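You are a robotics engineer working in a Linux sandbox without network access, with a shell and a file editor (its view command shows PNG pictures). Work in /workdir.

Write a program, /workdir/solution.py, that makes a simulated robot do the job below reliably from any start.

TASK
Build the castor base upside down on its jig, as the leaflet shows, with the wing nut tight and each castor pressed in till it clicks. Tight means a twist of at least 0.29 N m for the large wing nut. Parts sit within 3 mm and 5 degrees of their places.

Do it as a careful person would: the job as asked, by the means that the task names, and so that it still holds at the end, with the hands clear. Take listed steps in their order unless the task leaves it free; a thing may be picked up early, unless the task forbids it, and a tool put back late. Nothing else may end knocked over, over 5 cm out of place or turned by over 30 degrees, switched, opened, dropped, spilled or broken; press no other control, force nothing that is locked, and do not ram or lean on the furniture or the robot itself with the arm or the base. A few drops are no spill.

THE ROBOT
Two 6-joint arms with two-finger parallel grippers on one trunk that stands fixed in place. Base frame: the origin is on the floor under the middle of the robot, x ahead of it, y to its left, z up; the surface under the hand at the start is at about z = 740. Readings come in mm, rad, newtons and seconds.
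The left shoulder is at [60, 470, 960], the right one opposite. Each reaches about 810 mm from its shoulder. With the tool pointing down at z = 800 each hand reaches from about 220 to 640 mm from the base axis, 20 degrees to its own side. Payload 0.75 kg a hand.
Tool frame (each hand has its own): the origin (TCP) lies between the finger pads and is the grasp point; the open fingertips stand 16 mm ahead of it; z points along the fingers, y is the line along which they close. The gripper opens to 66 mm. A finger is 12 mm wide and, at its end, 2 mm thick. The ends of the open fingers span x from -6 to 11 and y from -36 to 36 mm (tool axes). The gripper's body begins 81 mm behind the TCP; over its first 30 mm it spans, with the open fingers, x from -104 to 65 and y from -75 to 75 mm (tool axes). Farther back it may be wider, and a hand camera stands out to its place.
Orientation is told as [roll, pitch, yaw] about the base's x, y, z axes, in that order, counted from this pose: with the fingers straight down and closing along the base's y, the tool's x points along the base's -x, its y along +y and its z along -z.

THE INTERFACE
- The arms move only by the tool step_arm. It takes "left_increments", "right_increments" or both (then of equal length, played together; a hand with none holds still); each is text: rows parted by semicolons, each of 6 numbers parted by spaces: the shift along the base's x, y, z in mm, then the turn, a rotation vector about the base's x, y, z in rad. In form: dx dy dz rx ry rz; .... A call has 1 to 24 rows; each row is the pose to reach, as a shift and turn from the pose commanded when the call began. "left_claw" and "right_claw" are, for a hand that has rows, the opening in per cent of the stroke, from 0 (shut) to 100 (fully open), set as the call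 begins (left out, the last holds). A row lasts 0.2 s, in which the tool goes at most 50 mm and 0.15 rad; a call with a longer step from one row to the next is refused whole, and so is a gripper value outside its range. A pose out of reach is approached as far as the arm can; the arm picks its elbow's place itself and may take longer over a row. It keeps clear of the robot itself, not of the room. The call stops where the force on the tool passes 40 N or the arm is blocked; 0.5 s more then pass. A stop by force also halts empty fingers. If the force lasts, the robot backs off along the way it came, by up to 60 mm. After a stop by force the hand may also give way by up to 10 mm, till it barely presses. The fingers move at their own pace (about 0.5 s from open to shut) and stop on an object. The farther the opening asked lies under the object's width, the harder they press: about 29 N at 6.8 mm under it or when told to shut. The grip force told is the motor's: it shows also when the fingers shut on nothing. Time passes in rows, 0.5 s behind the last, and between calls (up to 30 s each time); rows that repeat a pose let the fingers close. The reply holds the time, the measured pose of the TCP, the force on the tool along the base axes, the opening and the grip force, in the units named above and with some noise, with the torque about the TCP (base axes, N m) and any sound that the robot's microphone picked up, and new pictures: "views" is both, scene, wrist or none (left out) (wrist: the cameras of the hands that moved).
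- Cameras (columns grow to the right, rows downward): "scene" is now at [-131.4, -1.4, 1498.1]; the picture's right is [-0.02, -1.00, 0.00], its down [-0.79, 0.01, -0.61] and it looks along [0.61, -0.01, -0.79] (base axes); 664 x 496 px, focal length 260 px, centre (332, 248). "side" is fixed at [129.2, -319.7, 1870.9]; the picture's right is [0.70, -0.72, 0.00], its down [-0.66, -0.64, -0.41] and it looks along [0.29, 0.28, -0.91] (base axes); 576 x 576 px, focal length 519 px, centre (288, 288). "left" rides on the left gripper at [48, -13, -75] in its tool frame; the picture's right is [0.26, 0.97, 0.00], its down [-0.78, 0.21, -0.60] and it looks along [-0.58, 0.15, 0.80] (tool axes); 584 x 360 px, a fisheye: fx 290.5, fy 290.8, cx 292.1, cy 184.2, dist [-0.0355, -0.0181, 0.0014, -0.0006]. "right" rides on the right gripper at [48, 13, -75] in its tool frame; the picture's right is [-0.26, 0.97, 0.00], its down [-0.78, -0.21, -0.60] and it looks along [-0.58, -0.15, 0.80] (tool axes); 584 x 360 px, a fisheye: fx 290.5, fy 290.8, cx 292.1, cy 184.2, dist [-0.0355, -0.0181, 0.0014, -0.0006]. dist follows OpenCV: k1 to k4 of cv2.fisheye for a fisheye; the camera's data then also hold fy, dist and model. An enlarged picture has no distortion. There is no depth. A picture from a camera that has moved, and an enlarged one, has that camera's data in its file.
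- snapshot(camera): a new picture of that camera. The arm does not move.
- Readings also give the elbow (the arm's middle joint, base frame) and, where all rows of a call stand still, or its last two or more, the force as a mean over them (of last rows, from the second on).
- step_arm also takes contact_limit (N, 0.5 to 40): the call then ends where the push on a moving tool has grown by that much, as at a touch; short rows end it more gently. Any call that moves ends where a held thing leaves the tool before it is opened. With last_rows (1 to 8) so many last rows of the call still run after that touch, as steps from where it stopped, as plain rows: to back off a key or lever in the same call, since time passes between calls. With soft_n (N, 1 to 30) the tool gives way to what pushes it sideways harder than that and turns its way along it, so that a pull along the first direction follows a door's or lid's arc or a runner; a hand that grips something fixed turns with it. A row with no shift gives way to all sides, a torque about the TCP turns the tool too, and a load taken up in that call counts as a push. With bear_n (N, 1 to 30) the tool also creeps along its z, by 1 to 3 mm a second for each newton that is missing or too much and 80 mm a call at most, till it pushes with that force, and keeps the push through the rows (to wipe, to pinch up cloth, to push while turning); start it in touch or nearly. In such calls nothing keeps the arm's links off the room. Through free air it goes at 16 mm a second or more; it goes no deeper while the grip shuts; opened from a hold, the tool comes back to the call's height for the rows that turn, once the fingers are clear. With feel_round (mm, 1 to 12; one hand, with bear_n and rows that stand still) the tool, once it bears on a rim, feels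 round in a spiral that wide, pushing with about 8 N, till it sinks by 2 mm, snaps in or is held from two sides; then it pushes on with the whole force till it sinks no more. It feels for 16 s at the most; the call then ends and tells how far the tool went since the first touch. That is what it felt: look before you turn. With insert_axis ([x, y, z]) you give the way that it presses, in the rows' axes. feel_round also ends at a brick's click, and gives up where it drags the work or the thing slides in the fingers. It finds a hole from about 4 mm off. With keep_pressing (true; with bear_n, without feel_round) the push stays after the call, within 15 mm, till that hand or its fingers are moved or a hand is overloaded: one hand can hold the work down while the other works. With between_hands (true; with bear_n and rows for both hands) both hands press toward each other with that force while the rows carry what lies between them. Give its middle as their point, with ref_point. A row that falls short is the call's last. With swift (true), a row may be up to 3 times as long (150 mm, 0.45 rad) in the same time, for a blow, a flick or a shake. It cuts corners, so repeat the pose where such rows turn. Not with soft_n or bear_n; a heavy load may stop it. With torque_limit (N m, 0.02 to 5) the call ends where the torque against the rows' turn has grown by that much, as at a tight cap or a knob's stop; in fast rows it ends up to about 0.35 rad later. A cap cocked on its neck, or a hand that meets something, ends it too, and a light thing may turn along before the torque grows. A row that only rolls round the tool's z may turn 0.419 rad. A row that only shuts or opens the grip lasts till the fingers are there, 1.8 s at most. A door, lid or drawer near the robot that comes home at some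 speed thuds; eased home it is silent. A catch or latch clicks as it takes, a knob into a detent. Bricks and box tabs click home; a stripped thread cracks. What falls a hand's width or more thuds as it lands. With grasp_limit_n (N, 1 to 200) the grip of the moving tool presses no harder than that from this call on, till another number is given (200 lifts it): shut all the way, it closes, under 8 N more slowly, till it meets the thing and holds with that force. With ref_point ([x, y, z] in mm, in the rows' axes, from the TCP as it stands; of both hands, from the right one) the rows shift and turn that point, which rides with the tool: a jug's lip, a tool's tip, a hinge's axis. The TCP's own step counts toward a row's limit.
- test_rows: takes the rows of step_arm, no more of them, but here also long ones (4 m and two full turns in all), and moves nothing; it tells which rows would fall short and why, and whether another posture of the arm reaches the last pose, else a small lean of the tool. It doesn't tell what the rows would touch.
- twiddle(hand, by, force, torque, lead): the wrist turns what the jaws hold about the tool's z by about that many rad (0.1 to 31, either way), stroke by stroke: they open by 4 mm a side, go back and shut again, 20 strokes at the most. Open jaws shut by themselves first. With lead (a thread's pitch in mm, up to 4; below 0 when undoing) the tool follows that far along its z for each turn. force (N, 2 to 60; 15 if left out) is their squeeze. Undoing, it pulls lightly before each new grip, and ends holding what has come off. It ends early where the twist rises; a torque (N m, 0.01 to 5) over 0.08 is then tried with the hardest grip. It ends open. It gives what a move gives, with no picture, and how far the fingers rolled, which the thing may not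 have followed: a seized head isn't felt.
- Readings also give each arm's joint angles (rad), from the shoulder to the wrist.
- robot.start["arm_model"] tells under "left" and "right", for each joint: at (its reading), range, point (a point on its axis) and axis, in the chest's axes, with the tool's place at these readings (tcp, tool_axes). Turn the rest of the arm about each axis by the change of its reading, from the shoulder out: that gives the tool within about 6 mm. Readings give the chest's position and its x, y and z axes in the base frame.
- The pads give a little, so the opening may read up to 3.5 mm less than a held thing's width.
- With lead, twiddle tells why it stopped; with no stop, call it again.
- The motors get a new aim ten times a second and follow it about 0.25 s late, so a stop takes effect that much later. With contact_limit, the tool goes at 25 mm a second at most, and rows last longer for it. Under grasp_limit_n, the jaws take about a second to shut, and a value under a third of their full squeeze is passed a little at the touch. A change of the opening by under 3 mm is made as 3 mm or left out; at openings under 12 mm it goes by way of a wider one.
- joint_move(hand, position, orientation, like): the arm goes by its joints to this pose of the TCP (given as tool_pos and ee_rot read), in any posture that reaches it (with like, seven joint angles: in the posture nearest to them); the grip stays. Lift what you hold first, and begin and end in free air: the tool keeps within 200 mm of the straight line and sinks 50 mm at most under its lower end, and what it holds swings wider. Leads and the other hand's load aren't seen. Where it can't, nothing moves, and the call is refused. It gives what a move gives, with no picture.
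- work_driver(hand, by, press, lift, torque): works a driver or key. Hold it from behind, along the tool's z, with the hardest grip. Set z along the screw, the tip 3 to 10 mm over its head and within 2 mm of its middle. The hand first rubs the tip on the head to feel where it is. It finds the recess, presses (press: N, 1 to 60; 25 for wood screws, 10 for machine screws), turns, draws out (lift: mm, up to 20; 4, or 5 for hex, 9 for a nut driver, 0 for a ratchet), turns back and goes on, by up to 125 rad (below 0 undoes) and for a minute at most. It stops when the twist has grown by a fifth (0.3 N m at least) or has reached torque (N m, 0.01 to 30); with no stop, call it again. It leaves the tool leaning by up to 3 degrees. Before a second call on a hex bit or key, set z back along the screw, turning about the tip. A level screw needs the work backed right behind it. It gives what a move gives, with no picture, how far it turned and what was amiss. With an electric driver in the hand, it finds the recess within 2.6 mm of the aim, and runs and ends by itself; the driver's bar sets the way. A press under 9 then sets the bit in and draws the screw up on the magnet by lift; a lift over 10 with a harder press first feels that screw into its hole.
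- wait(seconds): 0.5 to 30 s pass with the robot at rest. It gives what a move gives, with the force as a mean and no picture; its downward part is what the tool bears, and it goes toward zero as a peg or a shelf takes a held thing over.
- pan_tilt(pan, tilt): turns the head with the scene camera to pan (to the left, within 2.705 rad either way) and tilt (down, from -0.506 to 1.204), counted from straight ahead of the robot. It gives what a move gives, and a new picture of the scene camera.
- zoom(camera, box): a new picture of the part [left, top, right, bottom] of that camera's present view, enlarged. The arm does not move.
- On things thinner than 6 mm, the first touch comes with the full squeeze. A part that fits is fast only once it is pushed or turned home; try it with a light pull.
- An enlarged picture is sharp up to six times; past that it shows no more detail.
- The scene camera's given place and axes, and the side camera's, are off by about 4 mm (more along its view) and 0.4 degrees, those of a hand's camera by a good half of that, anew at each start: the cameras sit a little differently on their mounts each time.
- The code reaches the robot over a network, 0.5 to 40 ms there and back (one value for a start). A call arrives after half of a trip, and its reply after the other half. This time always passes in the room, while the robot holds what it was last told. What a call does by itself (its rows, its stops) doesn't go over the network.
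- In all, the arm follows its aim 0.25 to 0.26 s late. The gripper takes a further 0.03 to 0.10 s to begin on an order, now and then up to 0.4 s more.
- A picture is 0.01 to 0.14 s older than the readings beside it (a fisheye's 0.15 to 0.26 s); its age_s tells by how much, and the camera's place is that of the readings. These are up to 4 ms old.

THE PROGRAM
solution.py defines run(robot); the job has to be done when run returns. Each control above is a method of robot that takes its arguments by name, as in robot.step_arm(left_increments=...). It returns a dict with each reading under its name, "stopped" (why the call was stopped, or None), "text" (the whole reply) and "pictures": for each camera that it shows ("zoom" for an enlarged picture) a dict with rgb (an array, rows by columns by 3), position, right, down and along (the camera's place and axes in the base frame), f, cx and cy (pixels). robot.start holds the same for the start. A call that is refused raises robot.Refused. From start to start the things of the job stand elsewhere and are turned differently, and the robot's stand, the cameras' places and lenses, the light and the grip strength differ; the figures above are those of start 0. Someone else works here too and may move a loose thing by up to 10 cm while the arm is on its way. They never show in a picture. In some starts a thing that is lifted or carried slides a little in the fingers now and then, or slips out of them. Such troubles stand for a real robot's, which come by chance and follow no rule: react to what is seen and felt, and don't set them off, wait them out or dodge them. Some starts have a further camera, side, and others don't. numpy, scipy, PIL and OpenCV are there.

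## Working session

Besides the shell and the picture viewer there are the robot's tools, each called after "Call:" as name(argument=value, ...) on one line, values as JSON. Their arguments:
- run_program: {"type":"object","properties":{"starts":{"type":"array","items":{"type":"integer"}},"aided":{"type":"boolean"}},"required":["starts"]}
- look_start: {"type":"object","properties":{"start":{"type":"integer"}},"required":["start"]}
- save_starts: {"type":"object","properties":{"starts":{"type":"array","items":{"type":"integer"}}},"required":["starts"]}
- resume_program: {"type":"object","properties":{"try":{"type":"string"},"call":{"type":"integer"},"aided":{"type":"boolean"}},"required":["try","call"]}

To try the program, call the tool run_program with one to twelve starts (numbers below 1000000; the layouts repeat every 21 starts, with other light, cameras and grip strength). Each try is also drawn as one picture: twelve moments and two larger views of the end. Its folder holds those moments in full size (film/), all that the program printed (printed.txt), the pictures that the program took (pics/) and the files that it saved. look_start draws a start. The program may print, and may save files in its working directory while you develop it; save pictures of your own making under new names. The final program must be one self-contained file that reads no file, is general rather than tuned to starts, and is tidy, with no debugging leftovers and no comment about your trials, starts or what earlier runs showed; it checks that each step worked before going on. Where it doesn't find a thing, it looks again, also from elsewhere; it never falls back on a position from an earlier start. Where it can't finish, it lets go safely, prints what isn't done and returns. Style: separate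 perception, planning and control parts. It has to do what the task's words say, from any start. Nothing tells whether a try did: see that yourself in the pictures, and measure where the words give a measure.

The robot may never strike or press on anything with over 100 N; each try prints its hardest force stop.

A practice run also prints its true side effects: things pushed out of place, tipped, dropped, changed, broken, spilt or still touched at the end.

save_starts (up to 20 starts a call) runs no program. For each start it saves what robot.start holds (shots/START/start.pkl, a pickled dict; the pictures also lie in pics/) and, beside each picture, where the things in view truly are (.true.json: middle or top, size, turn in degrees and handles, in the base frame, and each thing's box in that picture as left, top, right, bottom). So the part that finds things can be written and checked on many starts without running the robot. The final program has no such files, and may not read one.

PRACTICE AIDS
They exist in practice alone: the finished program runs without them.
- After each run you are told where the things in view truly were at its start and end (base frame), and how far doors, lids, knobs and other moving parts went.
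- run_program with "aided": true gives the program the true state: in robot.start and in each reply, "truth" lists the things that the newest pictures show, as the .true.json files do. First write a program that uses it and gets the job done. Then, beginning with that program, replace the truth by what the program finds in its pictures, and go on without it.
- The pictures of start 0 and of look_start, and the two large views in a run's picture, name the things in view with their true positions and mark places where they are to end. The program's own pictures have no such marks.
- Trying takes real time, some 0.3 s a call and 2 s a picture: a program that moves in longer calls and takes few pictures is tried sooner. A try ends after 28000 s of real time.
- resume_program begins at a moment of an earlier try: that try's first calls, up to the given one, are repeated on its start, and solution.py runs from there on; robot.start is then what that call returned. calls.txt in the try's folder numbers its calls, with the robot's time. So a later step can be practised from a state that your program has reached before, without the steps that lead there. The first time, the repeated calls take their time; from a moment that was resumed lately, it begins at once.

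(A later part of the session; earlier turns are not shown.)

View /workdir/viz/a.png

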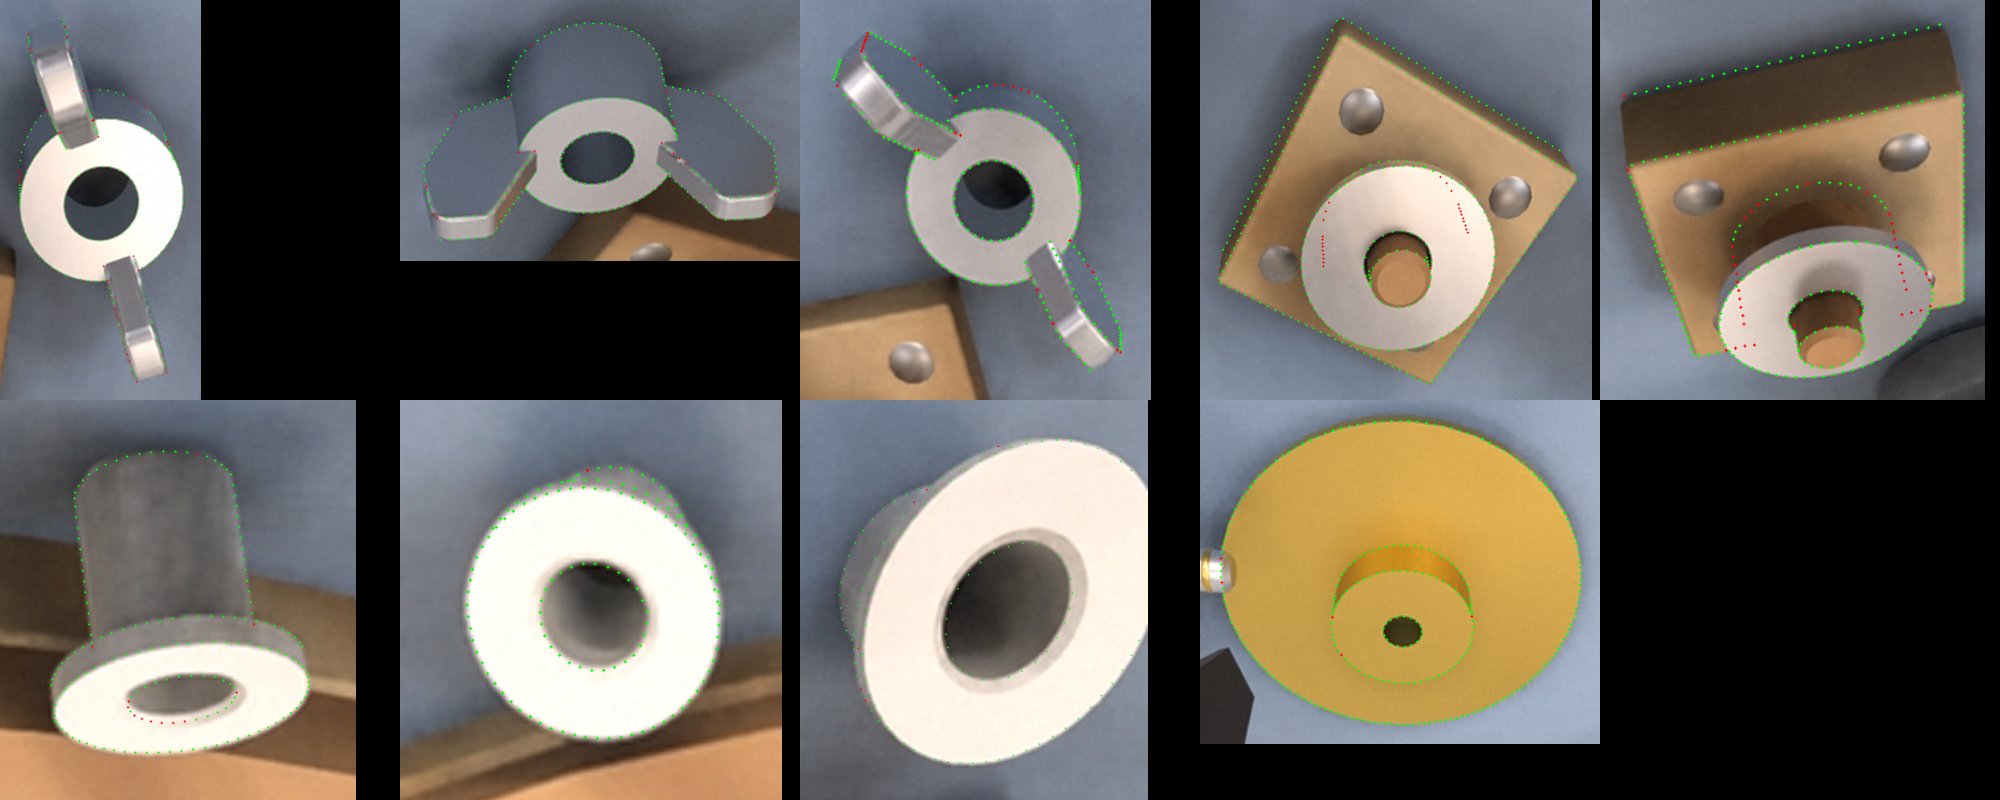

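```bash
cd /workdir; ls -la . src dev; wc -l src/* dev/*
```

```text
.:
total 72
drwxr-xr-x 10 agent agent  4096 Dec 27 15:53 .
drwxr-xr-x 22 root  root   4096 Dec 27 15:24 ..
drwxr-xr-x  2 agent agent  4096 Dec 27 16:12 __pycache__
drwxr-xr-x  2 agent agent  4096 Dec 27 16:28 dev
drwxr-xr-x  2 agent agent  4096 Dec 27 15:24 pics
drwxr-xr-x 20 agent agent  4096 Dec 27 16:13 runs
drwxr-xr-x 22 agent agent  4096 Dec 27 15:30 shots
-rw-r--r--  1 agent agent 28098 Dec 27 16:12 solution.py
drwxr-xr-x  2 agent agent  4096 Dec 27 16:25 src
drwxr-xr-x  3 agent agent  4096 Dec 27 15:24 start0
drwxr-xr-x  2 agent agent  4096 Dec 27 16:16 viz

dev:
total 220
drwxr-xr-x  2 agent agent   4096 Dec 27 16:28 .
drwxr-xr-x 10 agent agent   4096 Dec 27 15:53 ..
-rw-r--r--  1 agent agent   2188 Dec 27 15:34 base.py
-rw-r--r--  1 agent agent 112552 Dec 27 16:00 cal.pkl
-rw-r--r--  1 agent agent   1149 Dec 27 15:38 e_cal.py
-rw-r--r--  1 agent agent   2264 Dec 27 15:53 e_cal2.py
-rw-r--r--  1 agent agent    551 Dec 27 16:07 e_fric.py
-rw-r--r--  1 agent agent   1838 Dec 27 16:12 e_model.py
-rw-r--r--  1 agent agent    581 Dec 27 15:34 e_survey.py
-rw-r--r--  1 agent agent   2042 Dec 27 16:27 leg.pkl
-rw-r--r--  1 agent agent   3268 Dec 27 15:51 lib.py
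-rw-r--r--  1 agent agent   1630 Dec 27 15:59 m_cal.py
-rw-r--r--  1 agent agent   1806 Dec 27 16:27 m_castor.py
-rw-r--r--  1 agent agent   1915 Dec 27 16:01 m_err.py
-rw-r--r--  1 agent agent   2017 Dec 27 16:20 m_finger.py
-rw-r--r--  1 agent agent   1307 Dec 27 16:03 m_fric.py
-rw-r--r--  1 agent agent   1764 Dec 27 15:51 m_hub.py
-rw-r--r--  1 agent agent   1485 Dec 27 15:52 m_hub2.py
-rw-r--r--  1 agent agent   2337 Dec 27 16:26 m_leg.py
-rw-r--r--  1 agent agent   4190 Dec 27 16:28 m_small.py
-rwxr-xr-x  1 agent agent    203 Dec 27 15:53 mk.sh
-rw-r--r--  1 agent agent   3183 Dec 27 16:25 old_kin.py
-rw-r--r--  1 agent agent   1004 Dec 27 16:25 sim.py
-rw-r--r--  1 agent agent    588 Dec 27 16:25 t1.py
-rw-r--r--  1 agent agent   1760 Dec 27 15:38 tools.py
-rw-r--r--  1 agent agent    546 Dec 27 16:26 v1.py
-rw-r--r--  1 agent agent   3611 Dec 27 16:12 xb.py

src:
total 56
drwxr-xr-x  2 agent agent  4096 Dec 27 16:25 .
drwxr-xr-x 10 agent agent  4096 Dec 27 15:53 ..
-rw-r--r--  1 agent agent  2721 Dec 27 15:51 00_head.py
-rw-r--r--  1 agent agent  4993 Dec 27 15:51 10_shape.py
-rw-r--r--  1 agent agent  2232 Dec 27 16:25 11_parts.py
-rw-r--r--  1 agent agent 10263 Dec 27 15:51 20_fit.py
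-rw-r--r--  1 agent agent  3942 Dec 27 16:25 25_calib.py
-rw-r--r--  1 agent agent  3479 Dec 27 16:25 30_kin.py
-rw-r--r--  1 agent agent  9336 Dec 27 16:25 40_arm.py
   107 src/00_head.py
    92 src/10_shape.py
    50 src/11_parts.py
   203 src/20_fit.py
    82 src/25_calib.py
    72 src/30_kin.py
   187 src/40_arm.py
    45 dev/base.py
   212 dev/cal.pkl
    20 dev/e_cal.py
    35 dev/e_cal2.py
    12 dev/e_fric.py
    30 dev/e_model.py
    18 dev/e_survey.py
     2 dev/leg.pkl
    57 dev/lib.py
    26 dev/m_cal.py
    24 dev/m_castor.py
    24 dev/m_err.py
    27 dev/m_finger.py
    22 dev/m_fric.py
    28 dev/m_hub.py
    23 dev/m_hub2.py
    31 dev/m_leg.py
    56 dev/m_small.py
     3 dev/mk.sh
    66 dev/old_kin.py
    17 dev/sim.py
     6 dev/t1.py
    33 dev/tools.py
     5 dev/v1.py
    55 dev/xb.py
  1670 total
```

```bash
cd /workdir; cat src/00_head.py src/10_shape.py src/11_parts.py src/20_fit.py
```

```text
"""Builds the five-legged castor base upside down on its jig, in the leaflet's order.

Parts of the program: geometry, part models, perception, planning, control and the job itself.
Lengths are in mm and angles in rad; a pose is a 4 x 4 matrix in the robot's base frame.
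"""
import itertools
import math

import cv2
import numpy as np
from scipy.spatial import ConvexHull
from scipy.spatial.transform import Rotation

# ======================================================================================
# Geometry
# ======================================================================================

EX, EY, EZ = np.eye(3)
DEG = math.pi / 180
DOWN = np.diag([-1.0, 1.0, -1.0])       # the tool's axes with the fingers straight down


def unit(v):
    v = np.asarray(v, float)
    return v / np.maximum(np.linalg.norm(v, axis=-1, keepdims=True), 1e-12)


def norm(v):
    return float(np.linalg.norm(v))


def wrap(angle):
    return (angle + math.pi) % (2 * math.pi) - math.pi


def rot(vector):
    """The rotation matrix of a rotation vector."""
    return cv2.Rodrigues(np.array(vector, float))[0]


def rotvec(matrix):
    return Rotation.from_matrix(matrix[:3, :3]).as_rotvec()


def frame(rotation=None, at=(0, 0, 0)):
    pose = np.eye(4)
    if rotation is not None:
        pose[:3, :3] = rotation
    pose[:3, 3] = at
    return pose


def shift(*xyz):
    return frame(at=xyz[0] if len(xyz) == 1 else xyz)


def turn(axis, angle):
    return frame(rot(np.asarray(axis, float) * angle))


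def inverse(pose):
    return frame(pose[:3, :3].T, -pose[:3, :3].T @ pose[:3, 3])


def apply(pose, points):
    return np.asarray(points, float) @ pose[:3, :3].T + pose[:3, 3]


def raised(pose, height):
    return shift(0, 0, height) @ pose


def heading(vector):
    return math.atan2(vector[1], vector[0])


def angle_between(a, b):
    return math.acos(float(np.clip(unit(a) @ unit(b), -1, 1)))


def swing(a, b):
    """The smallest rotation that takes direction a to direction b."""
    return rot(unit(np.cross(a, b)) * angle_between(a, b))


def twist(step):
    """The pose that a shift and a rotation vector (six numbers) stand for."""
    return frame(rot(step[3:]), step[:3])


def untwist(pose):
    return np.r_[pose[:3, 3], rotvec(pose)]


def difference(goal, pose):
    """The shift and rotation vector, along the base's axes, from pose to goal."""
    return np.r_[goal[:3, 3] - pose[:3, 3], rotvec(goal[:3, :3] @ pose[:3, :3].T)]


def stepped(pose, step):
    """The pose after a shift and a turn about its origin, both along the base's axes."""
    return frame(rot(step[3:]) @ pose[:3, :3], pose[:3, 3] + step[:3])


def blend(a, b, share):
    return stepped(a, difference(b, a) * share)


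# ======================================================================================
# Part models
# ======================================================================================

class Solid:
    """A convex piece of a thing."""

    def __init__(self, points):
        points = np.asarray(points, float)
        hull = ConvexHull(points)
        self.points = points[hull.vertices]
        self.planes = np.unique(hull.equations.round(5), axis=0)
        self.centre = (self.points.min(0) + self.points.max(0)) / 2
        self.radius = float(np.linalg.norm(self.points - self.centre, axis=1).max())


class Shape:
    """A rigid thing: its sharp edges and round walls for the eye, and its convex pieces."""

    def __init__(self, step=2.0):
        self.step = step
        self.edges = np.zeros((0, 12))      # place, tangent and the normals of the two faces
        self.walls = np.zeros((0, 9))       # place on the axis, axis, radius, its slope, spare
        self.solids = []

    def line(self, a, b, normal_a, normal_b):
        a, b = np.array(a, float), np.array(b, float)
        count = max(1, round(norm(b - a) / self.step + 0.013))
        places = a + np.outer((np.arange(count) + 0.5) / count, b - a)
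        rest = np.r_[unit(b - a), unit(normal_a), unit(normal_b)]
        self.edges = np.vstack([self.edges, np.c_[places, np.tile(rest, (count, 1))]])

    def outline(self, corners, z, facing=1, closed=True):
        """The level edges of an anticlockwise outline; z may be one height for each corner."""
        corners = np.c_[corners, np.broadcast_to(z, len(corners))]
        for a, b in list(zip(corners, np.roll(corners, -1, 0)))[:None if closed else -1]:
            self.line(a, b, facing * EZ, np.cross(b - a, EZ))

    def upright(self, before, corner, after, low, high):
        """The upright edge at a corner of an anticlockwise outline."""
        a, b, c = (np.r_[p, 0.0] for p in (before, corner, after))
        self.line(b + low * EZ, b + high * EZ, np.cross(b - a, EZ), np.cross(c - b, EZ))

    def ring(self, radius, z, facing=1, outward=1, base=np.eye(4), arc=(0, 2 * math.pi)):
        count = max(3, round(radius * (arc[1] - arc[0]) / self.step + 0.013))
        angles = arc[0] + (np.arange(count) + 0.5) / count * (arc[1] - arc[0])
        radial = np.c_[np.cos(angles), np.sin(angles), 0 * angles]
        axes = base[:3, :3].T
        rows = np.c_[apply(base, radial * radius + z * EZ), np.cross(EZ, radial) @ axes,
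                     np.tile(facing * EZ @ axes, (count, 1)), outward * radial @ axes]
        self.edges = np.vstack([self.edges, rows])

    def wall(self, radius, low, high, base=np.eye(4), top_radius=None):
        """A round wall, seen by its two outlines."""
        slope = 0 if top_radius is None else (top_radius - radius) / (high - low)
        count = max(1, round((high - low) / self.step + 0.013))
        rise = (np.arange(count) + 0.5) / count * (high - low)
        rows = np.c_[apply(base, np.outer(low + rise, EZ)), np.tile(base[:3, 2], (count, 1)),
                     radius + slope * rise, np.full(count, slope), np.zeros(count)]
        self.walls = np.vstack([self.walls, rows])

    def drum(self, radius, low, high, base=np.eye(4), top_radius=None, sides=16):
        angles = np.arange(sides) * 2 * math.pi / sides
        circle = np.c_[np.cos(angles), np.sin(angles), 0 * angles]
        points = np.r_[circle * radius + low * EZ, circle * (top_radius or radius) + high * EZ]
        self.solids.append(Solid(apply(base, points)))

    def block(self, xs, ys, zs, base=np.eye(4)):
        self.solids.append(Solid(apply(base, list(itertools.product(xs, ys, zs)))))

    def facing(self, eye):
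        """The edge samples that face an eye in the thing's frame: places, tangents, numbers."""
        sight = unit(eye - self.edges[:, :3])
        front = np.maximum((sight * self.edges[:, 6:9]).sum(1), (sight * self.edges[:, 9:]).sum(1))
        keep = np.flatnonzero(front > 0.05)
        places, tangents, numbers = [self.edges[keep, :3]], [self.edges[keep, 3:6]], [keep]
        if len(self.walls):
            centre, axis = self.walls[:, :3], self.walls[:, 3:6]
            radius, slope = self.walls[:, 6:7], self.walls[:, 7:8]
            rise = ((eye - centre) * axis).sum(1, keepdims=True)
            across = eye - centre - rise * axis
            cosine = (radius + slope * rise) / np.linalg.norm(across, axis=1, keepdims=True)
            keep = np.flatnonzero(abs(cosine[:, 0]) < 0.9)
            sine = np.sqrt(np.maximum(1 - cosine ** 2, 0))
            for k, side in enumerate((1, -1)):
                radial = unit(across) * cosine + side * sine * np.cross(axis, unit(across))
                places.append((centre + radial * radius)[keep])
                tangents.append(unit(axis + radial * slope)[keep])
                numbers.append(keep + len(self.edges) + k * len(self.walls))
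        return np.vstack(places), np.vstack(tangents), np.concatenate(numbers)


TABLE = 740.0                               # the work top's height
HUB_TOP, STUD_TOP, JIG_FLOOR, SLOT_FLOOR = 62.0, 89.0, 12.0, 22.0       # above the work top
SLOT_ANGLES = [k * 72 * DEG for k in (0, 1, -1, 2, -2)]


def hub_shape():
    """The hub on its jig. Origin: on the work top under the stud; x: along one slot."""
    hub = Shape(2.5)
    radius, back, front, wide, neck = 57.9, 33.25, 47.0, 15.93, 8.93
    mouth, gap = math.sqrt(radius ** 2 - neck ** 2), math.asin(neck / radius)
    slot = np.array([(mouth - 2, -neck - 10), (mouth, -neck), (front, -neck), (front, -wide),
                     (back, -wide), (back, wide), (front, wide), (front, neck), (mouth, neck),
                     (mouth - 2, neck + 10)])
    for angle in SLOT_ANGLES:
        corners = slot @ rot(EZ * angle)[:2, :2].T
        hub.outline(corners[1:-1], HUB_TOP, closed=False)
        hub.ring(radius, HUB_TOP, arc=(angle + gap, angle + 72 * DEG - gap))
        hub.upright(*corners[:3], SLOT_FLOOR, HUB_TOP)
        hub.upright(*corners[-3:], SLOT_FLOOR, HUB_TOP)
    hub.ring(radius, JIG_FLOOR, facing=-1)
    hub.wall(radius, JIG_FLOOR, HUB_TOP)
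    hub.drum(radius - 0.5, 0, HUB_TOP, sides=25)
    hub.wall(4.85, HUB_TOP + 1, STUD_TOP - 1.5)
    hub.ring(4.0, STUD_TOP)
    hub.drum(4.9, HUB_TOP, STUD_TOP)
    hub.step = 7.0
    hub.ring(213.7, 21.7)
    hub.ring(172.4, 21.7, outward=-1)
    hub.ring(172.4, JIG_FLOOR, facing=-1, outward=-1)
    hub.ring(215.6, 0, facing=-1)
    return hub



def finger_shape(side):
    """One finger, in the tool's axes, where it stands when the gripper is shut."""
    finger = Shape(1.5)
    near, far, heel, apex, knee, back, ridge = np.array(
        [(8.5, 0.35, 16.65), (-0.95, 0, 15.85), (-22.2, 5.75, -45), (2.3, 1.65, 0),
         (10.35, 5.4, -40), (8.5, 1.9, 16.65), (18.45, 20.15, -30)]) * [1, side, 1]
    for a, b in ((near, far), (far, heel), (apex, knee), (back, ridge)):
        finger.line(a, b, -side * EY, -side * EY)
    root = np.array([(27, 6, -45), (27, 20, -45), (-22, 20, -45), (-1, 2, 16)]) * [1, side, 1]
    finger.solids.append(Solid([near, far, heel, back, ridge, *root]))
    return finger


FINGERS = {side: finger_shape(side) for side in (1, -1)}
HUB = hub_shape()

# ======================================================================================
# Perception
# ======================================================================================

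class Body:
    """A pose that a fit may adjust, with the spread of its first guess along its own axes."""

    def __init__(self, pose, spread=None, shape=None):
        self.pose, self.guess, self.shape = pose.copy(), pose.copy(), shape
        self.spread = None if spread is None else np.asarray(spread, float)
        if self.spread is not None and self.spread.ndim == 1:
            self.spread = np.diag(self.spread ** 2)
        self.covariance = self.spread
        self.support, self.seen = 0.0, 0


def level_spread(pose, across, up, lean, spin):
    """The covariance, along a pose's own axes, of spreads that are given along the base's."""
    axes = np.kron(np.eye(2), pose[:3, :3].T)
    return axes @ np.diag(np.square([across, across, up, lean, lean, spin])) @ axes.T


class View:
    """A picture without distortion, and the camera that took it."""

    def __init__(self, picture, camera=None):
        self.rgb = np.asarray(picture["rgb"])
        axes = np.c_[picture["right"], picture["down"], picture["along"]]
        self.told = frame(Rotation.from_matrix(axes).as_matrix(), picture["position"])
        self.camera = camera or Body(self.told)
        self.f, self.centre = picture["f"], np.array([picture["cx"], picture["cy"]]) - 0.5
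        self.size = np.array(self.rgb.shape[1::-1])
        self.covers = []                    # (shape, pose) of what stands in the way
        self.tensors = {}

    def project(self, points):
        local = apply(inverse(self.camera.pose), points)
        return local[..., :2] / np.maximum(local[..., 2:], 1.0) * self.f + self.centre

    def on_level(self, pixels, z):
        """Where the rays through these pixels meet a level plane."""
        pixels = np.asarray(pixels, float)
        rays = np.concatenate([(pixels - self.centre) / self.f, np.ones_like(pixels[..., :1])], -1)
        rays = rays @ self.camera.pose[:3, :3].T
        return self.camera.pose[:3, 3] + rays * (z - self.camera.pose[2, 3]) / rays[..., 2:]

    def contains(self, pixels, margin=0):
        return ((pixels >= margin) & (pixels <= self.size - 1 - margin)).all(-1)

    def tensor(self, blur):
        """The products of the colour gradients, relative to the brightness round about."""
        if blur not in self.tensors:
            smooth = cv2.GaussianBlur(self.rgb.astype(np.float32), (0, 0), blur)
            light = cv2.GaussianBlur(smooth.mean(2), (0, 0), 4 + 2 * blur) + 40
            gain = (math.hypot(blur, 0.9) / 8 / light)[..., None]
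            gx = cv2.Sobel(smooth, -1, 1, 0) * gain
            gy = cv2.Sobel(smooth, -1, 0, 1) * gain
            self.tensors[blur] = np.dstack([(gx * gx).mean(2), (gx * gy).mean(2), (gy * gy).mean(2)])
        return self.tensors[blur]

    def contrast(self, pixels, normals, blur):
        """How strong an edge with these normals is at these pixels (samples x places x 2)."""
        tensor = cv2.remap(self.tensor(blur), pixels.astype(np.float32), None, cv2.INTER_LINEAR)
        x, y = normals[:, :1], normals[:, 1:]
        across = tensor[..., 0] * x * x + 2 * tensor[..., 1] * x * y + tensor[..., 2] * y * y
        along = tensor[..., 0] + tensor[..., 2] - across
        return np.sqrt(np.maximum(across - 3 * along, 0))


def hidden(eye, points, covers):
    """Which of the points a convex piece of the covers, (shape, pose) each, hides from the eye."""
    result = np.zeros(len(points), bool)
    for shape, pose in covers:
        back = inverse(pose)
        start = apply(back, eye)
        rays = apply(back, points) - start
        lengths = np.linalg.norm(rays, axis=1)
        for solid in shape.solids:
            to_centre = solid.centre - start
            reach = rays @ to_centre / lengths
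            near = np.flatnonzero((to_centre @ to_centre - reach ** 2 < solid.radius ** 2) & ~result)
            if not len(near):
                continue
            height = solid.planes[:, :3] @ start + solid.planes[:, 3] + 0.3
            rate = rays[near] @ solid.planes[:, :3].T
            cross = -height / np.where(abs(rate) < 1e-9, 1e-9, rate)
            enter = np.where(rate < 0, cross, 0).max(1)
            leave = np.where(rate >= 0, cross, 1).min(1)
            result[near] = enter < np.minimum(leave, 1)
    return result


def visible_edges(view, body, others=()):
    """The edge samples of a body that the view shows: places, tangents (own frame), numbers."""
    eye = view.camera.pose[:3, 3]
    places, tangents, numbers = body.shape.facing(apply(inverse(body.pose), eye))
    world = apply(body.pose, places)
    ahead = (world - eye) @ view.camera.pose[:3, 2] > 10
    keep = np.flatnonzero(ahead & view.contains(view.project(world), 3))
    covers = [(b.shape, b.pose) for b in dict.fromkeys([body, *others])]
    covers += [(s, view.camera.pose @ p if mounted else p) for s, p, mounted in view.covers]
    keep = keep[~hidden(eye, world[keep], covers)]
    return places[keep], tangents[keep], numbers[keep]


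def edge_pixels(view, body, places, tangents):
    """Where edge samples lie in the picture, their normals there and their camera coordinates."""
    relative = inverse(view.camera.pose) @ body.pose
    local = apply(relative, places)
    along = tangents @ relative[:3, :3].T
    flat = local[:, :2] / local[:, 2:]
    way = unit(along[:, :2] - flat * along[:, 2:])
    return flat * view.f + view.centre, np.c_[-way[:, 1], way[:, 0]], local


FAINT = 0.018       # the contrast at which an edge counts half


def match_edges(view, pixels, normals, width):
    """The offset of the picture's edge from each sample along its normal, and its trust."""
    blur = 0.7 if width < 3 else 1.2
    steps = np.arange(-math.ceil(2.5 * width) - 1, math.ceil(2.5 * width) + 2.0)
    profile = view.contrast(pixels[:, None] + normals[:, None] * steps[:, None], normals, blur)
    left, middle, right = profile[:, :-2], profile[:, 1:-1], profile[:, 2:]
    peak = (middle > left) & (middle >= right)
    offsets = steps[1:-1] + peak * (left - right) / np.minimum(2 * (left - 2 * middle + right), -1e-9)
    rivals = cv2.dilate(profile, np.ones((1, 7), np.uint8))[:, 1:-1]
    strength = peak * middle ** 2 / (middle ** 2 + FAINT ** 2 + (0.3 * rivals) ** 2)
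    weight = strength ** 2 * np.exp(-0.5 * (offsets / width) ** 2)
    total = weight.sum(1)
    return (weight * offsets).sum(1) / np.maximum(total, 1e-9), total / (total + 0.15)


def fit(sightings, widths=(5, 3, 2, 1.3, 1, 1)):
    """Adjusts the free bodies and cameras till the models' edges lie on the pictures' edges.

    sightings is a list of (view, bodies). Each body is left with its covariance, the number of
    its edge samples that were in sight and the share of them that found an edge.
    """
    bodies = dict.fromkeys(b for view, group in sightings for b in (view.camera, *group))
    free = [b for b in bodies if b.spread is not None]
    slots = {b: slice(6 * i, 6 * i + 6) for i, b in enumerate(free)}
    samples = {}
    for count, width in enumerate(widths):
        normal, pull = np.zeros((6 * len(free),) * 2), np.zeros(6 * len(free))
        for body in free:
            weight = np.linalg.inv(body.spread)
            normal[slots[body], slots[body]] = weight
            pull[slots[body]] = weight @ untwist(inverse(body.pose) @ body.guess)
        trusts = {b: [] for b in bodies}
        for view, group in sightings:
            for body in group:
                if count % 2 == 0:
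                    samples[view, body] = visible_edges(view, body, group)
                places, tangents, _ = samples[view, body]
                if not len(places):
                    continue
                pixels, normals, local = edge_pixels(view, body, places, tangents)
                offsets, trust = match_edges(view, pixels, normals, width)
                trusts[body].append(trust)
                slope = np.c_[normals, -(normals * local[:, :2]).sum(1) / local[:, 2]]
                slope *= view.f / local[:, 2:]
                jacobian = np.zeros((len(places), len(pull)))
                if view.camera in slots:
                    jacobian[:, slots[view.camera]] = np.c_[-slope, np.cross(slope, local)]
                if body in slots:
                    own = slope @ (view.camera.pose[:3, :3].T @ body.pose[:3, :3])
                    jacobian[:, slots[body]] = np.c_[own, np.cross(places, own)]
                weighted = jacobian.T * (trust / (1.5 * width ** 2))
                normal += weighted @ jacobian
                pull += weighted @ offsets
        covariance = np.linalg.inv(normal) if free else normal
        step = covariance @ pull
        for body in free:
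            body.pose = body.pose @ twist(step[slots[body]])
            body.covariance = covariance[slots[body], slots[body]]
    for body, parts in trusts.items():
        body.seen = sum(map(len, parts))
        body.support = float(np.concatenate(parts).mean()) if parts else 0.0


def best_offset(view, bodies, reach):
    """The shift in the picture, up to reach pixels, that lays the bodies' edges best on its edges."""
    found = [edge_pixels(view, b, *visible_edges(view, b, bodies)[:2])[:2] for b in bodies]
    pixels, normals = (np.vstack(part) for part in zip(*found))
    if len(pixels) < 8:
        return np.zeros(2), 0.0
    thin = slice(None, None, 1 + len(pixels) // 300)
    pitch = max(1.5, reach / 14)
    steps = np.arange(-round(reach / pitch), round(reach / pitch) + 1) * pitch
    grid = np.stack(np.meshgrid(steps, steps), -1).reshape(-1, 2)
    contrast = view.contrast(pixels[thin, None] + grid, normals[thin], 1.2 if pitch < 3 else 2.0)
    score = (contrast ** 2 / (contrast ** 2 + (2 * FAINT) ** 2)).mean(0)
    best = np.argmax(score * (1 - 0.15 * (grid ** 2).sum(1) / reach ** 2))
    return grid[best], float(score[best])


def aim_camera(view, bodies, reach):
    """Turns the view's camera so that the bodies fall where the picture shows them."""
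    offset, _ = best_offset(view, bodies, reach)
    view.camera.pose = view.camera.pose @ frame(rot(np.array([offset[1], -offset[0], 0]) / view.f))
```

```bash
cd /workdir; cat src/25_calib.py src/30_kin.py src/40_arm.py
```

```text
def find_mount(view, mount, fingers):
    """The camera's pose in the tool's frame, from the fingers' outlines in its picture."""
    own = View.__new__(View)
    own.__dict__.update(view.__dict__, covers=[])
    own.camera = Body(mount, [2.5, 2.5, 2.5, 0.004, 0.004, 0.004])
    offset = best_offset(own, fingers, 0.06 * own.f)[0] / own.f
    own.camera.pose = mount @ shift(*(-90 * offset), 0)
    fit([(own, fingers)])
    return own.camera if min(finger.support for finger in fingers) > 0.4 else None


def find_camera(view, hub, doubt):
    """Fits the view's camera, whose aim may be off by up to doubt, to the hub on its jig."""
    told, best = view.camera.pose, (0.0, None)
    for roll in (0.0, 0.05, -0.05, 0.1, -0.1)[:1 + 2 * round(doubt / 0.1)]:
        view.camera = Body(told, [20, 20, 20, 0.1, 0.1, 0.1])
        view.camera.pose = told @ turn(EZ, roll)
        aim_camera(view, [hub], doubt * view.f)
        fit([(view, [hub])], (8, 6, 4, 3, 2, 1.3, 1, 1))
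        best = max(best, (hub.support, view.camera), key=lambda pair: pair[0])
        if best[0] > 0.72:
            break
    view.camera = best[1]
    return best[0] > 0.55


class Calibration:
    """Learns how the arms truly stand, and where the hub is, from their cameras' pictures of it.

    The unknowns of each arm are its joints' offsets, its base and its camera's mount.
    """

    ARM = [3 * DEG] * 6 + [1.5] * 3 + [0.15 * DEG] * 3 + [2.5] * 3 + [0.25 * DEG] * 3
    HUB = [15, 15, 0.1, 1e-4, 1e-4, 0.1]
    NOISE = np.diag(np.square([0.4] * 3 + [0.1 * DEG] * 3))

    def __init__(self, arms, hub):
        self.arms, self.hub, self.hub_guess = arms, hub, hub.pose.copy()
        self.mounts = [arm.mount for arm in arms]
        self.spread = np.array(self.ARM * len(arms) + self.HUB)
        self.errors = np.zeros(len(self.spread))
        self.sightings = []

    def add(self, arm, camera, of_hub):
        """Notes a fitted camera: its pose in the hub's world, or in the tool's frame."""
        seen = inverse(self.hub.pose) @ camera.pose if of_hub else camera.pose
        noise = camera.covariance + self.NOISE * (1 if of_hub else 0.5)
        self.sightings.append((arm, arm.q if of_hub else None, seen,
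                               np.linalg.cholesky(np.linalg.inv(noise)).T))

    def adopt(self, errors):
        for arm, mount, own in zip(self.arms, self.mounts, errors[:-6].reshape(-1, 18)):
            shoulder = arm.chain.shoulder
            arm.chain.offsets = own[:6]
            arm.chain.base = shift(shoulder) @ twist(own[6:12]) @ shift(-shoulder)
            arm.mount = mount @ twist(own[12:])
        self.hub.pose = self.hub_guess @ twist(errors[-6:])

    def misses(self, errors):
        self.adopt(errors)
        back = inverse(self.hub.pose)
        return np.array([weight @ untwist(inverse(seen) @ (
            arm.mount if q is None else back @ arm.chain.forward(q) @ arm.mount))
            for arm, q, seen, weight in self.sightings])

    def solve(self):
        """Adopts the errors that explain the sightings best; gives each sighting's miss."""
        for _ in range(3):
            misses = self.misses(self.errors)
            slopes = np.stack([self.misses(self.errors + step * 1e-3) - misses
                               for step in np.diag(self.spread)], -1) * 1e3
            step = np.zeros(len(self.spread))
            for count in range(4):
                left = np.linalg.norm(misses + slopes @ step, axis=1)
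                trust = 1 / np.sqrt(1 + (left / 4) ** 2) if count else np.ones(len(left))
                rows = (slopes * trust[:, None, None]).reshape(-1, len(step))
                step = -np.linalg.solve(rows.T @ rows + np.eye(len(step)), self.errors / self.spread
                                        + rows.T @ (misses * trust[:, None]).ravel())
            self.errors = self.errors + step * self.spread
        return np.linalg.norm(self.misses(self.errors), axis=1)


# ======================================================================================
# Planning
# ======================================================================================

class Chain:
    """The kinematics of one arm: waist, shoulder, elbow, forearm roll, wrist pitch and roll.

    Joint angles are always the ones that the motors read; offsets and base say how the arm truly
    stands. The wrist is kept bent to one side, since the arm gets stuck where it is straight.
    """

    UPPER, FORE, HAND = np.array([59.55, 0.0, 300.0]), 300.0, 199.75
    JOINTS = [0, 1, 3, 4, 5, 6]             # the readings have a seventh, unused, joint
    AXES = np.array([EZ, EY, EY, EZ, EY, EZ])

    def __init__(self, model, chest):
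        self.shoulder = np.array(chest, float).round() + model["point"][1]
        self.signs = np.where(self.AXES[:, 2] > 0, model["axis"][0][2], 1.0)
        self.low, self.high = np.array(model["range"])[self.JOINTS].T + [[0.06], [-0.06]]
        self.low[2], self.low[4] = 0.2, 0.25
        self.offsets, self.base = np.zeros(6), np.eye(4)

    def links(self, q):
        """The rotation after each joint and the place of each joint; the TCP comes last."""
        turns, rotation = [], np.eye(3)
        for axis, angle in zip(self.AXES, q * self.signs):
            rotation = rotation @ rot(axis * angle)
            turns.append(rotation)
        elbow = self.shoulder + turns[1] @ self.UPPER
        wrist = elbow + turns[2][:, 2] * self.FORE
        tcp = wrist + rotation[:, 2] * self.HAND
        return np.array(turns), np.array([self.shoulder] * 2 + [elbow] + [wrist] * 3 + [tcp])

    def reading(self, q):
        """The pose that the robot reads at these joint angles."""
        turns, places = self.links(q)
        return frame(turns[5], places[6])

    def forward(self, q):
        """The true pose at these joint angles."""
        return self.base @ self.reading(q + self.offsets)

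    def jacobian(self, q):
        turns, places = self.links(q)
        axes = np.einsum("jab,jb->ja", turns, self.AXES) * self.signs[:, None]
        return np.c_[np.cross(axes, places[6] - places[:6]), axes].T

    def angles(self, reading):
        """The joint angles, elbow up, at which the robot reads a pose, or None."""
        wrist = reading[:3, 3] - reading[:3, 2] * self.HAND - self.shoulder
        upper = norm(self.UPPER)
        cosine = (wrist @ wrist - upper ** 2 - self.FORE ** 2) / (2 * upper * self.FORE)
        if abs(cosine) > 1:
            return None
        bend, crank = math.acos(cosine), math.atan2(self.UPPER[0], self.UPPER[2])
        lift = math.atan2(self.FORE * math.sin(bend), upper + self.FORE * cosine)
        waist = heading(wrist)
        shoulder = math.atan2(math.hypot(*wrist[:2]), wrist[2]) - lift - crank
        rest = (rot(EZ * waist) @ rot(EY * (shoulder + bend + crank))).T @ reading[:3, :3]
        return self.signs * [waist, shoulder, bend + crank, math.atan2(rest[1, 2], rest[0, 2]),
                             math.acos(max(-1.0, min(1.0, rest[2, 2]))),
                             math.atan2(rest[2, 1], -rest[2, 0])]

    def solve(self, pose, spare=0.0):
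        """The joint angles that truly reach a pose with some angle to spare, or None."""
        q = self.angles(inverse(self.base) @ pose)
        if q is None:
            return None
        q = q - self.offsets
        return q if (q > self.low + spare).all() and (q < self.high - spare).all() else None


# ======================================================================================
# Control
# ======================================================================================

class Trouble(Exception):
    """A step that did not go as planned."""


class Arm:
    """One arm: where it truly is, and how its soft joints are brought where they should be."""

    PLAY = np.array([0.12, 0.8, 0.45, 0.2, 0.3, 0.25]) * DEG     # a joint trails its aim by this
    GIVE = np.array([0, 2, 1, 3, 2, 0]) * 1e-3 * DEG            # sag for each mm of lever
    STROKE = 66.0

    def __init__(self, rig, side):
        self.rig, self.side = rig, side
        start = rig.robot.start
        self.chain = Chain(start["arm_model"][side], start["chest position"])
        self.read(start)
        self.mount = inverse(self.chain.reading(self.q)) @ View(start["pictures"][side]).told
        self.aim = self.q - self.sag(self.q)        # the joint angles that were last commanded
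        self.doubt = 1.0                            # how little of that is known for sure
        self.stopped = None

    def read(self, reply):
        side = self.side
        axes = Rotation.from_euler("xyz", reply[side + "_ee_rot"]).as_matrix() @ DOWN
        coarse = np.array(reply[side + "_joint angles"])[Chain.JOINTS]
        fine = self.chain.angles(frame(axes, reply[side + "_tool_pos"]))
        self.q = fine if fine is not None and abs(fine - coarse).max() < 0.02 else coarse
        self.opening = reply[side + "_grip_width"]
        self.squeeze = reply[side + "_finger_force"]
        self.force = np.array(reply[side + "_ft_force"])
        self.torque = np.array(reply[side + "_torque"])

    @property
    def pose(self):
        return self.chain.forward(self.q)

    def sag(self, q):
        return -self.chain.jacobian(q)[2] * self.GIVE

    def send(self, aims, opening=None, **options):
        """Commands a row for each set of joint angles; tells whether all of them ran."""
        if opening is not None:
            options[self.side + "_claw"] = float(np.clip(100 * opening / self.STROKE, 0, 100))
        for first in range(0, len(aims), 24):
            chunk, origin = aims[first:first + 24], self.chain.reading(self.aim)
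            rows = [difference(self.chain.reading(aim), origin) for aim in chunk]
            options[self.side + "_increments"] = "; ".join(
                " ".join(f"{value:.4f}" for value in row) for row in rows)
            reply = self.rig.call("step_arm", **options)
            self.stopped = reply["stopped"] or ("out of reach" in reply["text"] and "out of reach")
            if self.stopped:
                self.lose_aim()
                return False
            self.aim = chunk[-1]
        return True

    def lose_aim(self):
        """Takes up from the readings, after the robot has changed the commanded pose itself."""
        self.aim, self.doubt = self.q - self.sag(self.q), 1.0

    def follow(self, path, pace=45.0, rest=2, free=True, **options):
        """Takes the joints along a list of angles, leading each by what its friction holds back.

        pace is the longest step of a row; free says that the hand ends in free air, where the
        way the joints trail tells what was truly commanded.
        """
        aims, last = [self.aim], self.q
        held, way = self.q.copy(), np.zeros(6)
        lead = np.clip(self.aim - self.q + self.sag(self.q), -self.PLAY, self.PLAY)
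        for goal in path:
            way = np.where(abs(goal - held) > 0.04 * DEG, np.sign(goal - held), 0)
            held, lead = np.where(way, goal, held), np.where(way, way * self.PLAY, lead * 0.5)
            aims += self.rows_between(aims[-1], goal - self.sag(goal) + lead, last, goal, pace)
            last = goal
        done = self.send(aims[1:] + aims[-1:] * rest, **options)
        if done and free:
            trailing = self.aim - self.q + self.sag(self.q)
            expected = np.where(way, way * self.PLAY, np.clip(trailing, -self.PLAY, self.PLAY))
            self.aim = self.aim + (expected - trailing) * max(self.doubt, 0.55)
            self.doubt /= 2
        return done

    def rows_between(self, old, new, start, goal, pace):
        """Aims from old to new, so many that the move from start to goal keeps to the pace."""
        count = max(1, math.ceil(norm(difference(*map(self.chain.reading, (goal, start)))[:3])
                                 / pace - 0.1))
        while True:
            aims = [old + (new - old) * k / count for k in range(count + 1)]
            poses = [self.chain.reading(aim) for aim in aims]
            steps = np.array([difference(a, b) for a, b in zip(poses[1:], poses)])
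            excess = max(np.linalg.norm(steps[:, :3], axis=1).max() / 48,
                         np.linalg.norm(steps[:, 3:], axis=1).max() / 0.145,
                         abs(new - old).max() / count / 0.25)
            if excess <= 1:
                return aims[1:]
            count = max(count + 1, int(count * excess))

    def line(self, goal, pace=30.0, **options):
        """Takes the tool straight to a pose."""
        start = self.pose
        step = difference(goal, start)
        count = max(1, math.ceil(max(norm(step[:3]) / min(pace, 36), norm(step[3:]) / 0.11)))
        return self.trace([blend(start, goal, (k + 1) / count) for k in range(count)], **options)

    def trace(self, poses, **options):
        path = [self.chain.solve(pose, -0.04) for pose in poses]
        if any(q is None for q in path) or abs(np.diff([self.q] + path, axis=0)).max() > 1.5:
            raise Trouble("a move is out of reach")
        return self.follow(path, **options)

    def settle(self, goal, across=0.6, along=1.5, lean=0.6 * DEG, tries=5, point=(0, 0, 0)):
        """Nudges the joints till a point of the tool is at its place in the goal."""
        for count in range(tries + 1):
            miss = apply(goal, point) - apply(self.pose, point)
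            if (norm(miss[:2]) < across and abs(miss[2]) < along
                    and norm(difference(goal, self.pose)[3:]) < lean):
                return True
            if count < tries:
                self.follow([self.q + self.nudge(goal, point, across, along, lean)], rest=0)
        return False

    def nudge(self, goal, point, across, along, lean):
        """The joints' step toward a goal, leaving alone those that need not move."""
        pose, jacobian = self.pose, self.chain.jacobian(self.q)
        jacobian[:3] += np.cross(jacobian[3:].T, pose[:3, :3] @ point).T
        miss = np.r_[apply(goal, point) - apply(pose, point), difference(goal, pose)[3:]]
        scale = 1 / np.array([across, across, along, lean, lean, lean])
        jacobian, miss = jacobian * scale[:, None], miss * scale
        jitter = np.linalg.norm(jacobian * self.PLAY * 0.3, axis=0) ** 2
        best, least = np.zeros(6), math.inf
        for moving in map(np.array, itertools.product((False, True), repeat=6)):
            if moving.any():
                step = np.zeros(6)
                step[moving] = np.linalg.lstsq(jacobian[:, moving], miss, rcond=None)[0]
                cost = norm(jacobian @ step - miss) ** 2 + jitter[moving].sum() * 0.3
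                if cost < least and abs(step).max() < 0.3:
                    best, least = step, cost
        return best

    def grip(self, opening, rows=1, **options):
        return self.send([self.aim] * rows, opening, **options)

    def fingers(self):
        """The fingers as bodies in the tool's frame."""
        return [Body(shift(0, side * self.opening / 2, 0), shape=FINGERS[side]) for side in (1, -1)]

    def picture(self, points=None):
        """An enlarged picture from the hand's camera that takes in some points, or the fingers."""
        camera, box = self.pose @ self.mount, np.array([[92.0, 0.0], [492.0, 360.0]])
        if points is not None:
            lens, local = self.rig.robot.start["pictures"][self.side], apply(inverse(camera), points)
            pixels = unit(local[:, :2]) * np.arccos(unit(local)[:, 2:]) * lens["f"] * 0.985
            pixels += [lens["cx"], lens["cy"]]
            middle = (pixels.min(0) + pixels.max(0)) / 2
            size = np.array(np.shape(lens["rgb"])[1::-1])
            half = np.minimum(np.maximum(np.ptp(pixels, axis=0) / 2, 55), [200, size[1] / 2])
            middle = np.clip(middle, half, size - half)
            box = np.array([middle - half, middle + half])
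        reply = self.rig.call("zoom", camera=self.side, box=box.ravel().round(1).tolist())
        view = View(reply["pictures"]["zoom"], Body(camera))
        view.covers = [(b.shape, inverse(self.mount) @ b.pose, True) for b in self.fingers()]
        return view


class Rig:
    """The robot: both arms and the head."""

    def __init__(self, robot):
        self.robot, self.arms, self.text = robot, [], ""
        self.left, self.right = self.arms = [Arm(self, "left"), Arm(self, "right")]

    def call(self, control, **arguments):
        try:
            reply = getattr(self.robot, control)(**arguments)
        except self.robot.Refused as refusal:
            raise Trouble(f"{control} was refused: {refusal}") from refusal
        if "left_tool_pos" in reply:
            self.text = reply["text"]
            for arm in self.arms:
                arm.read(reply)
        return reply
```

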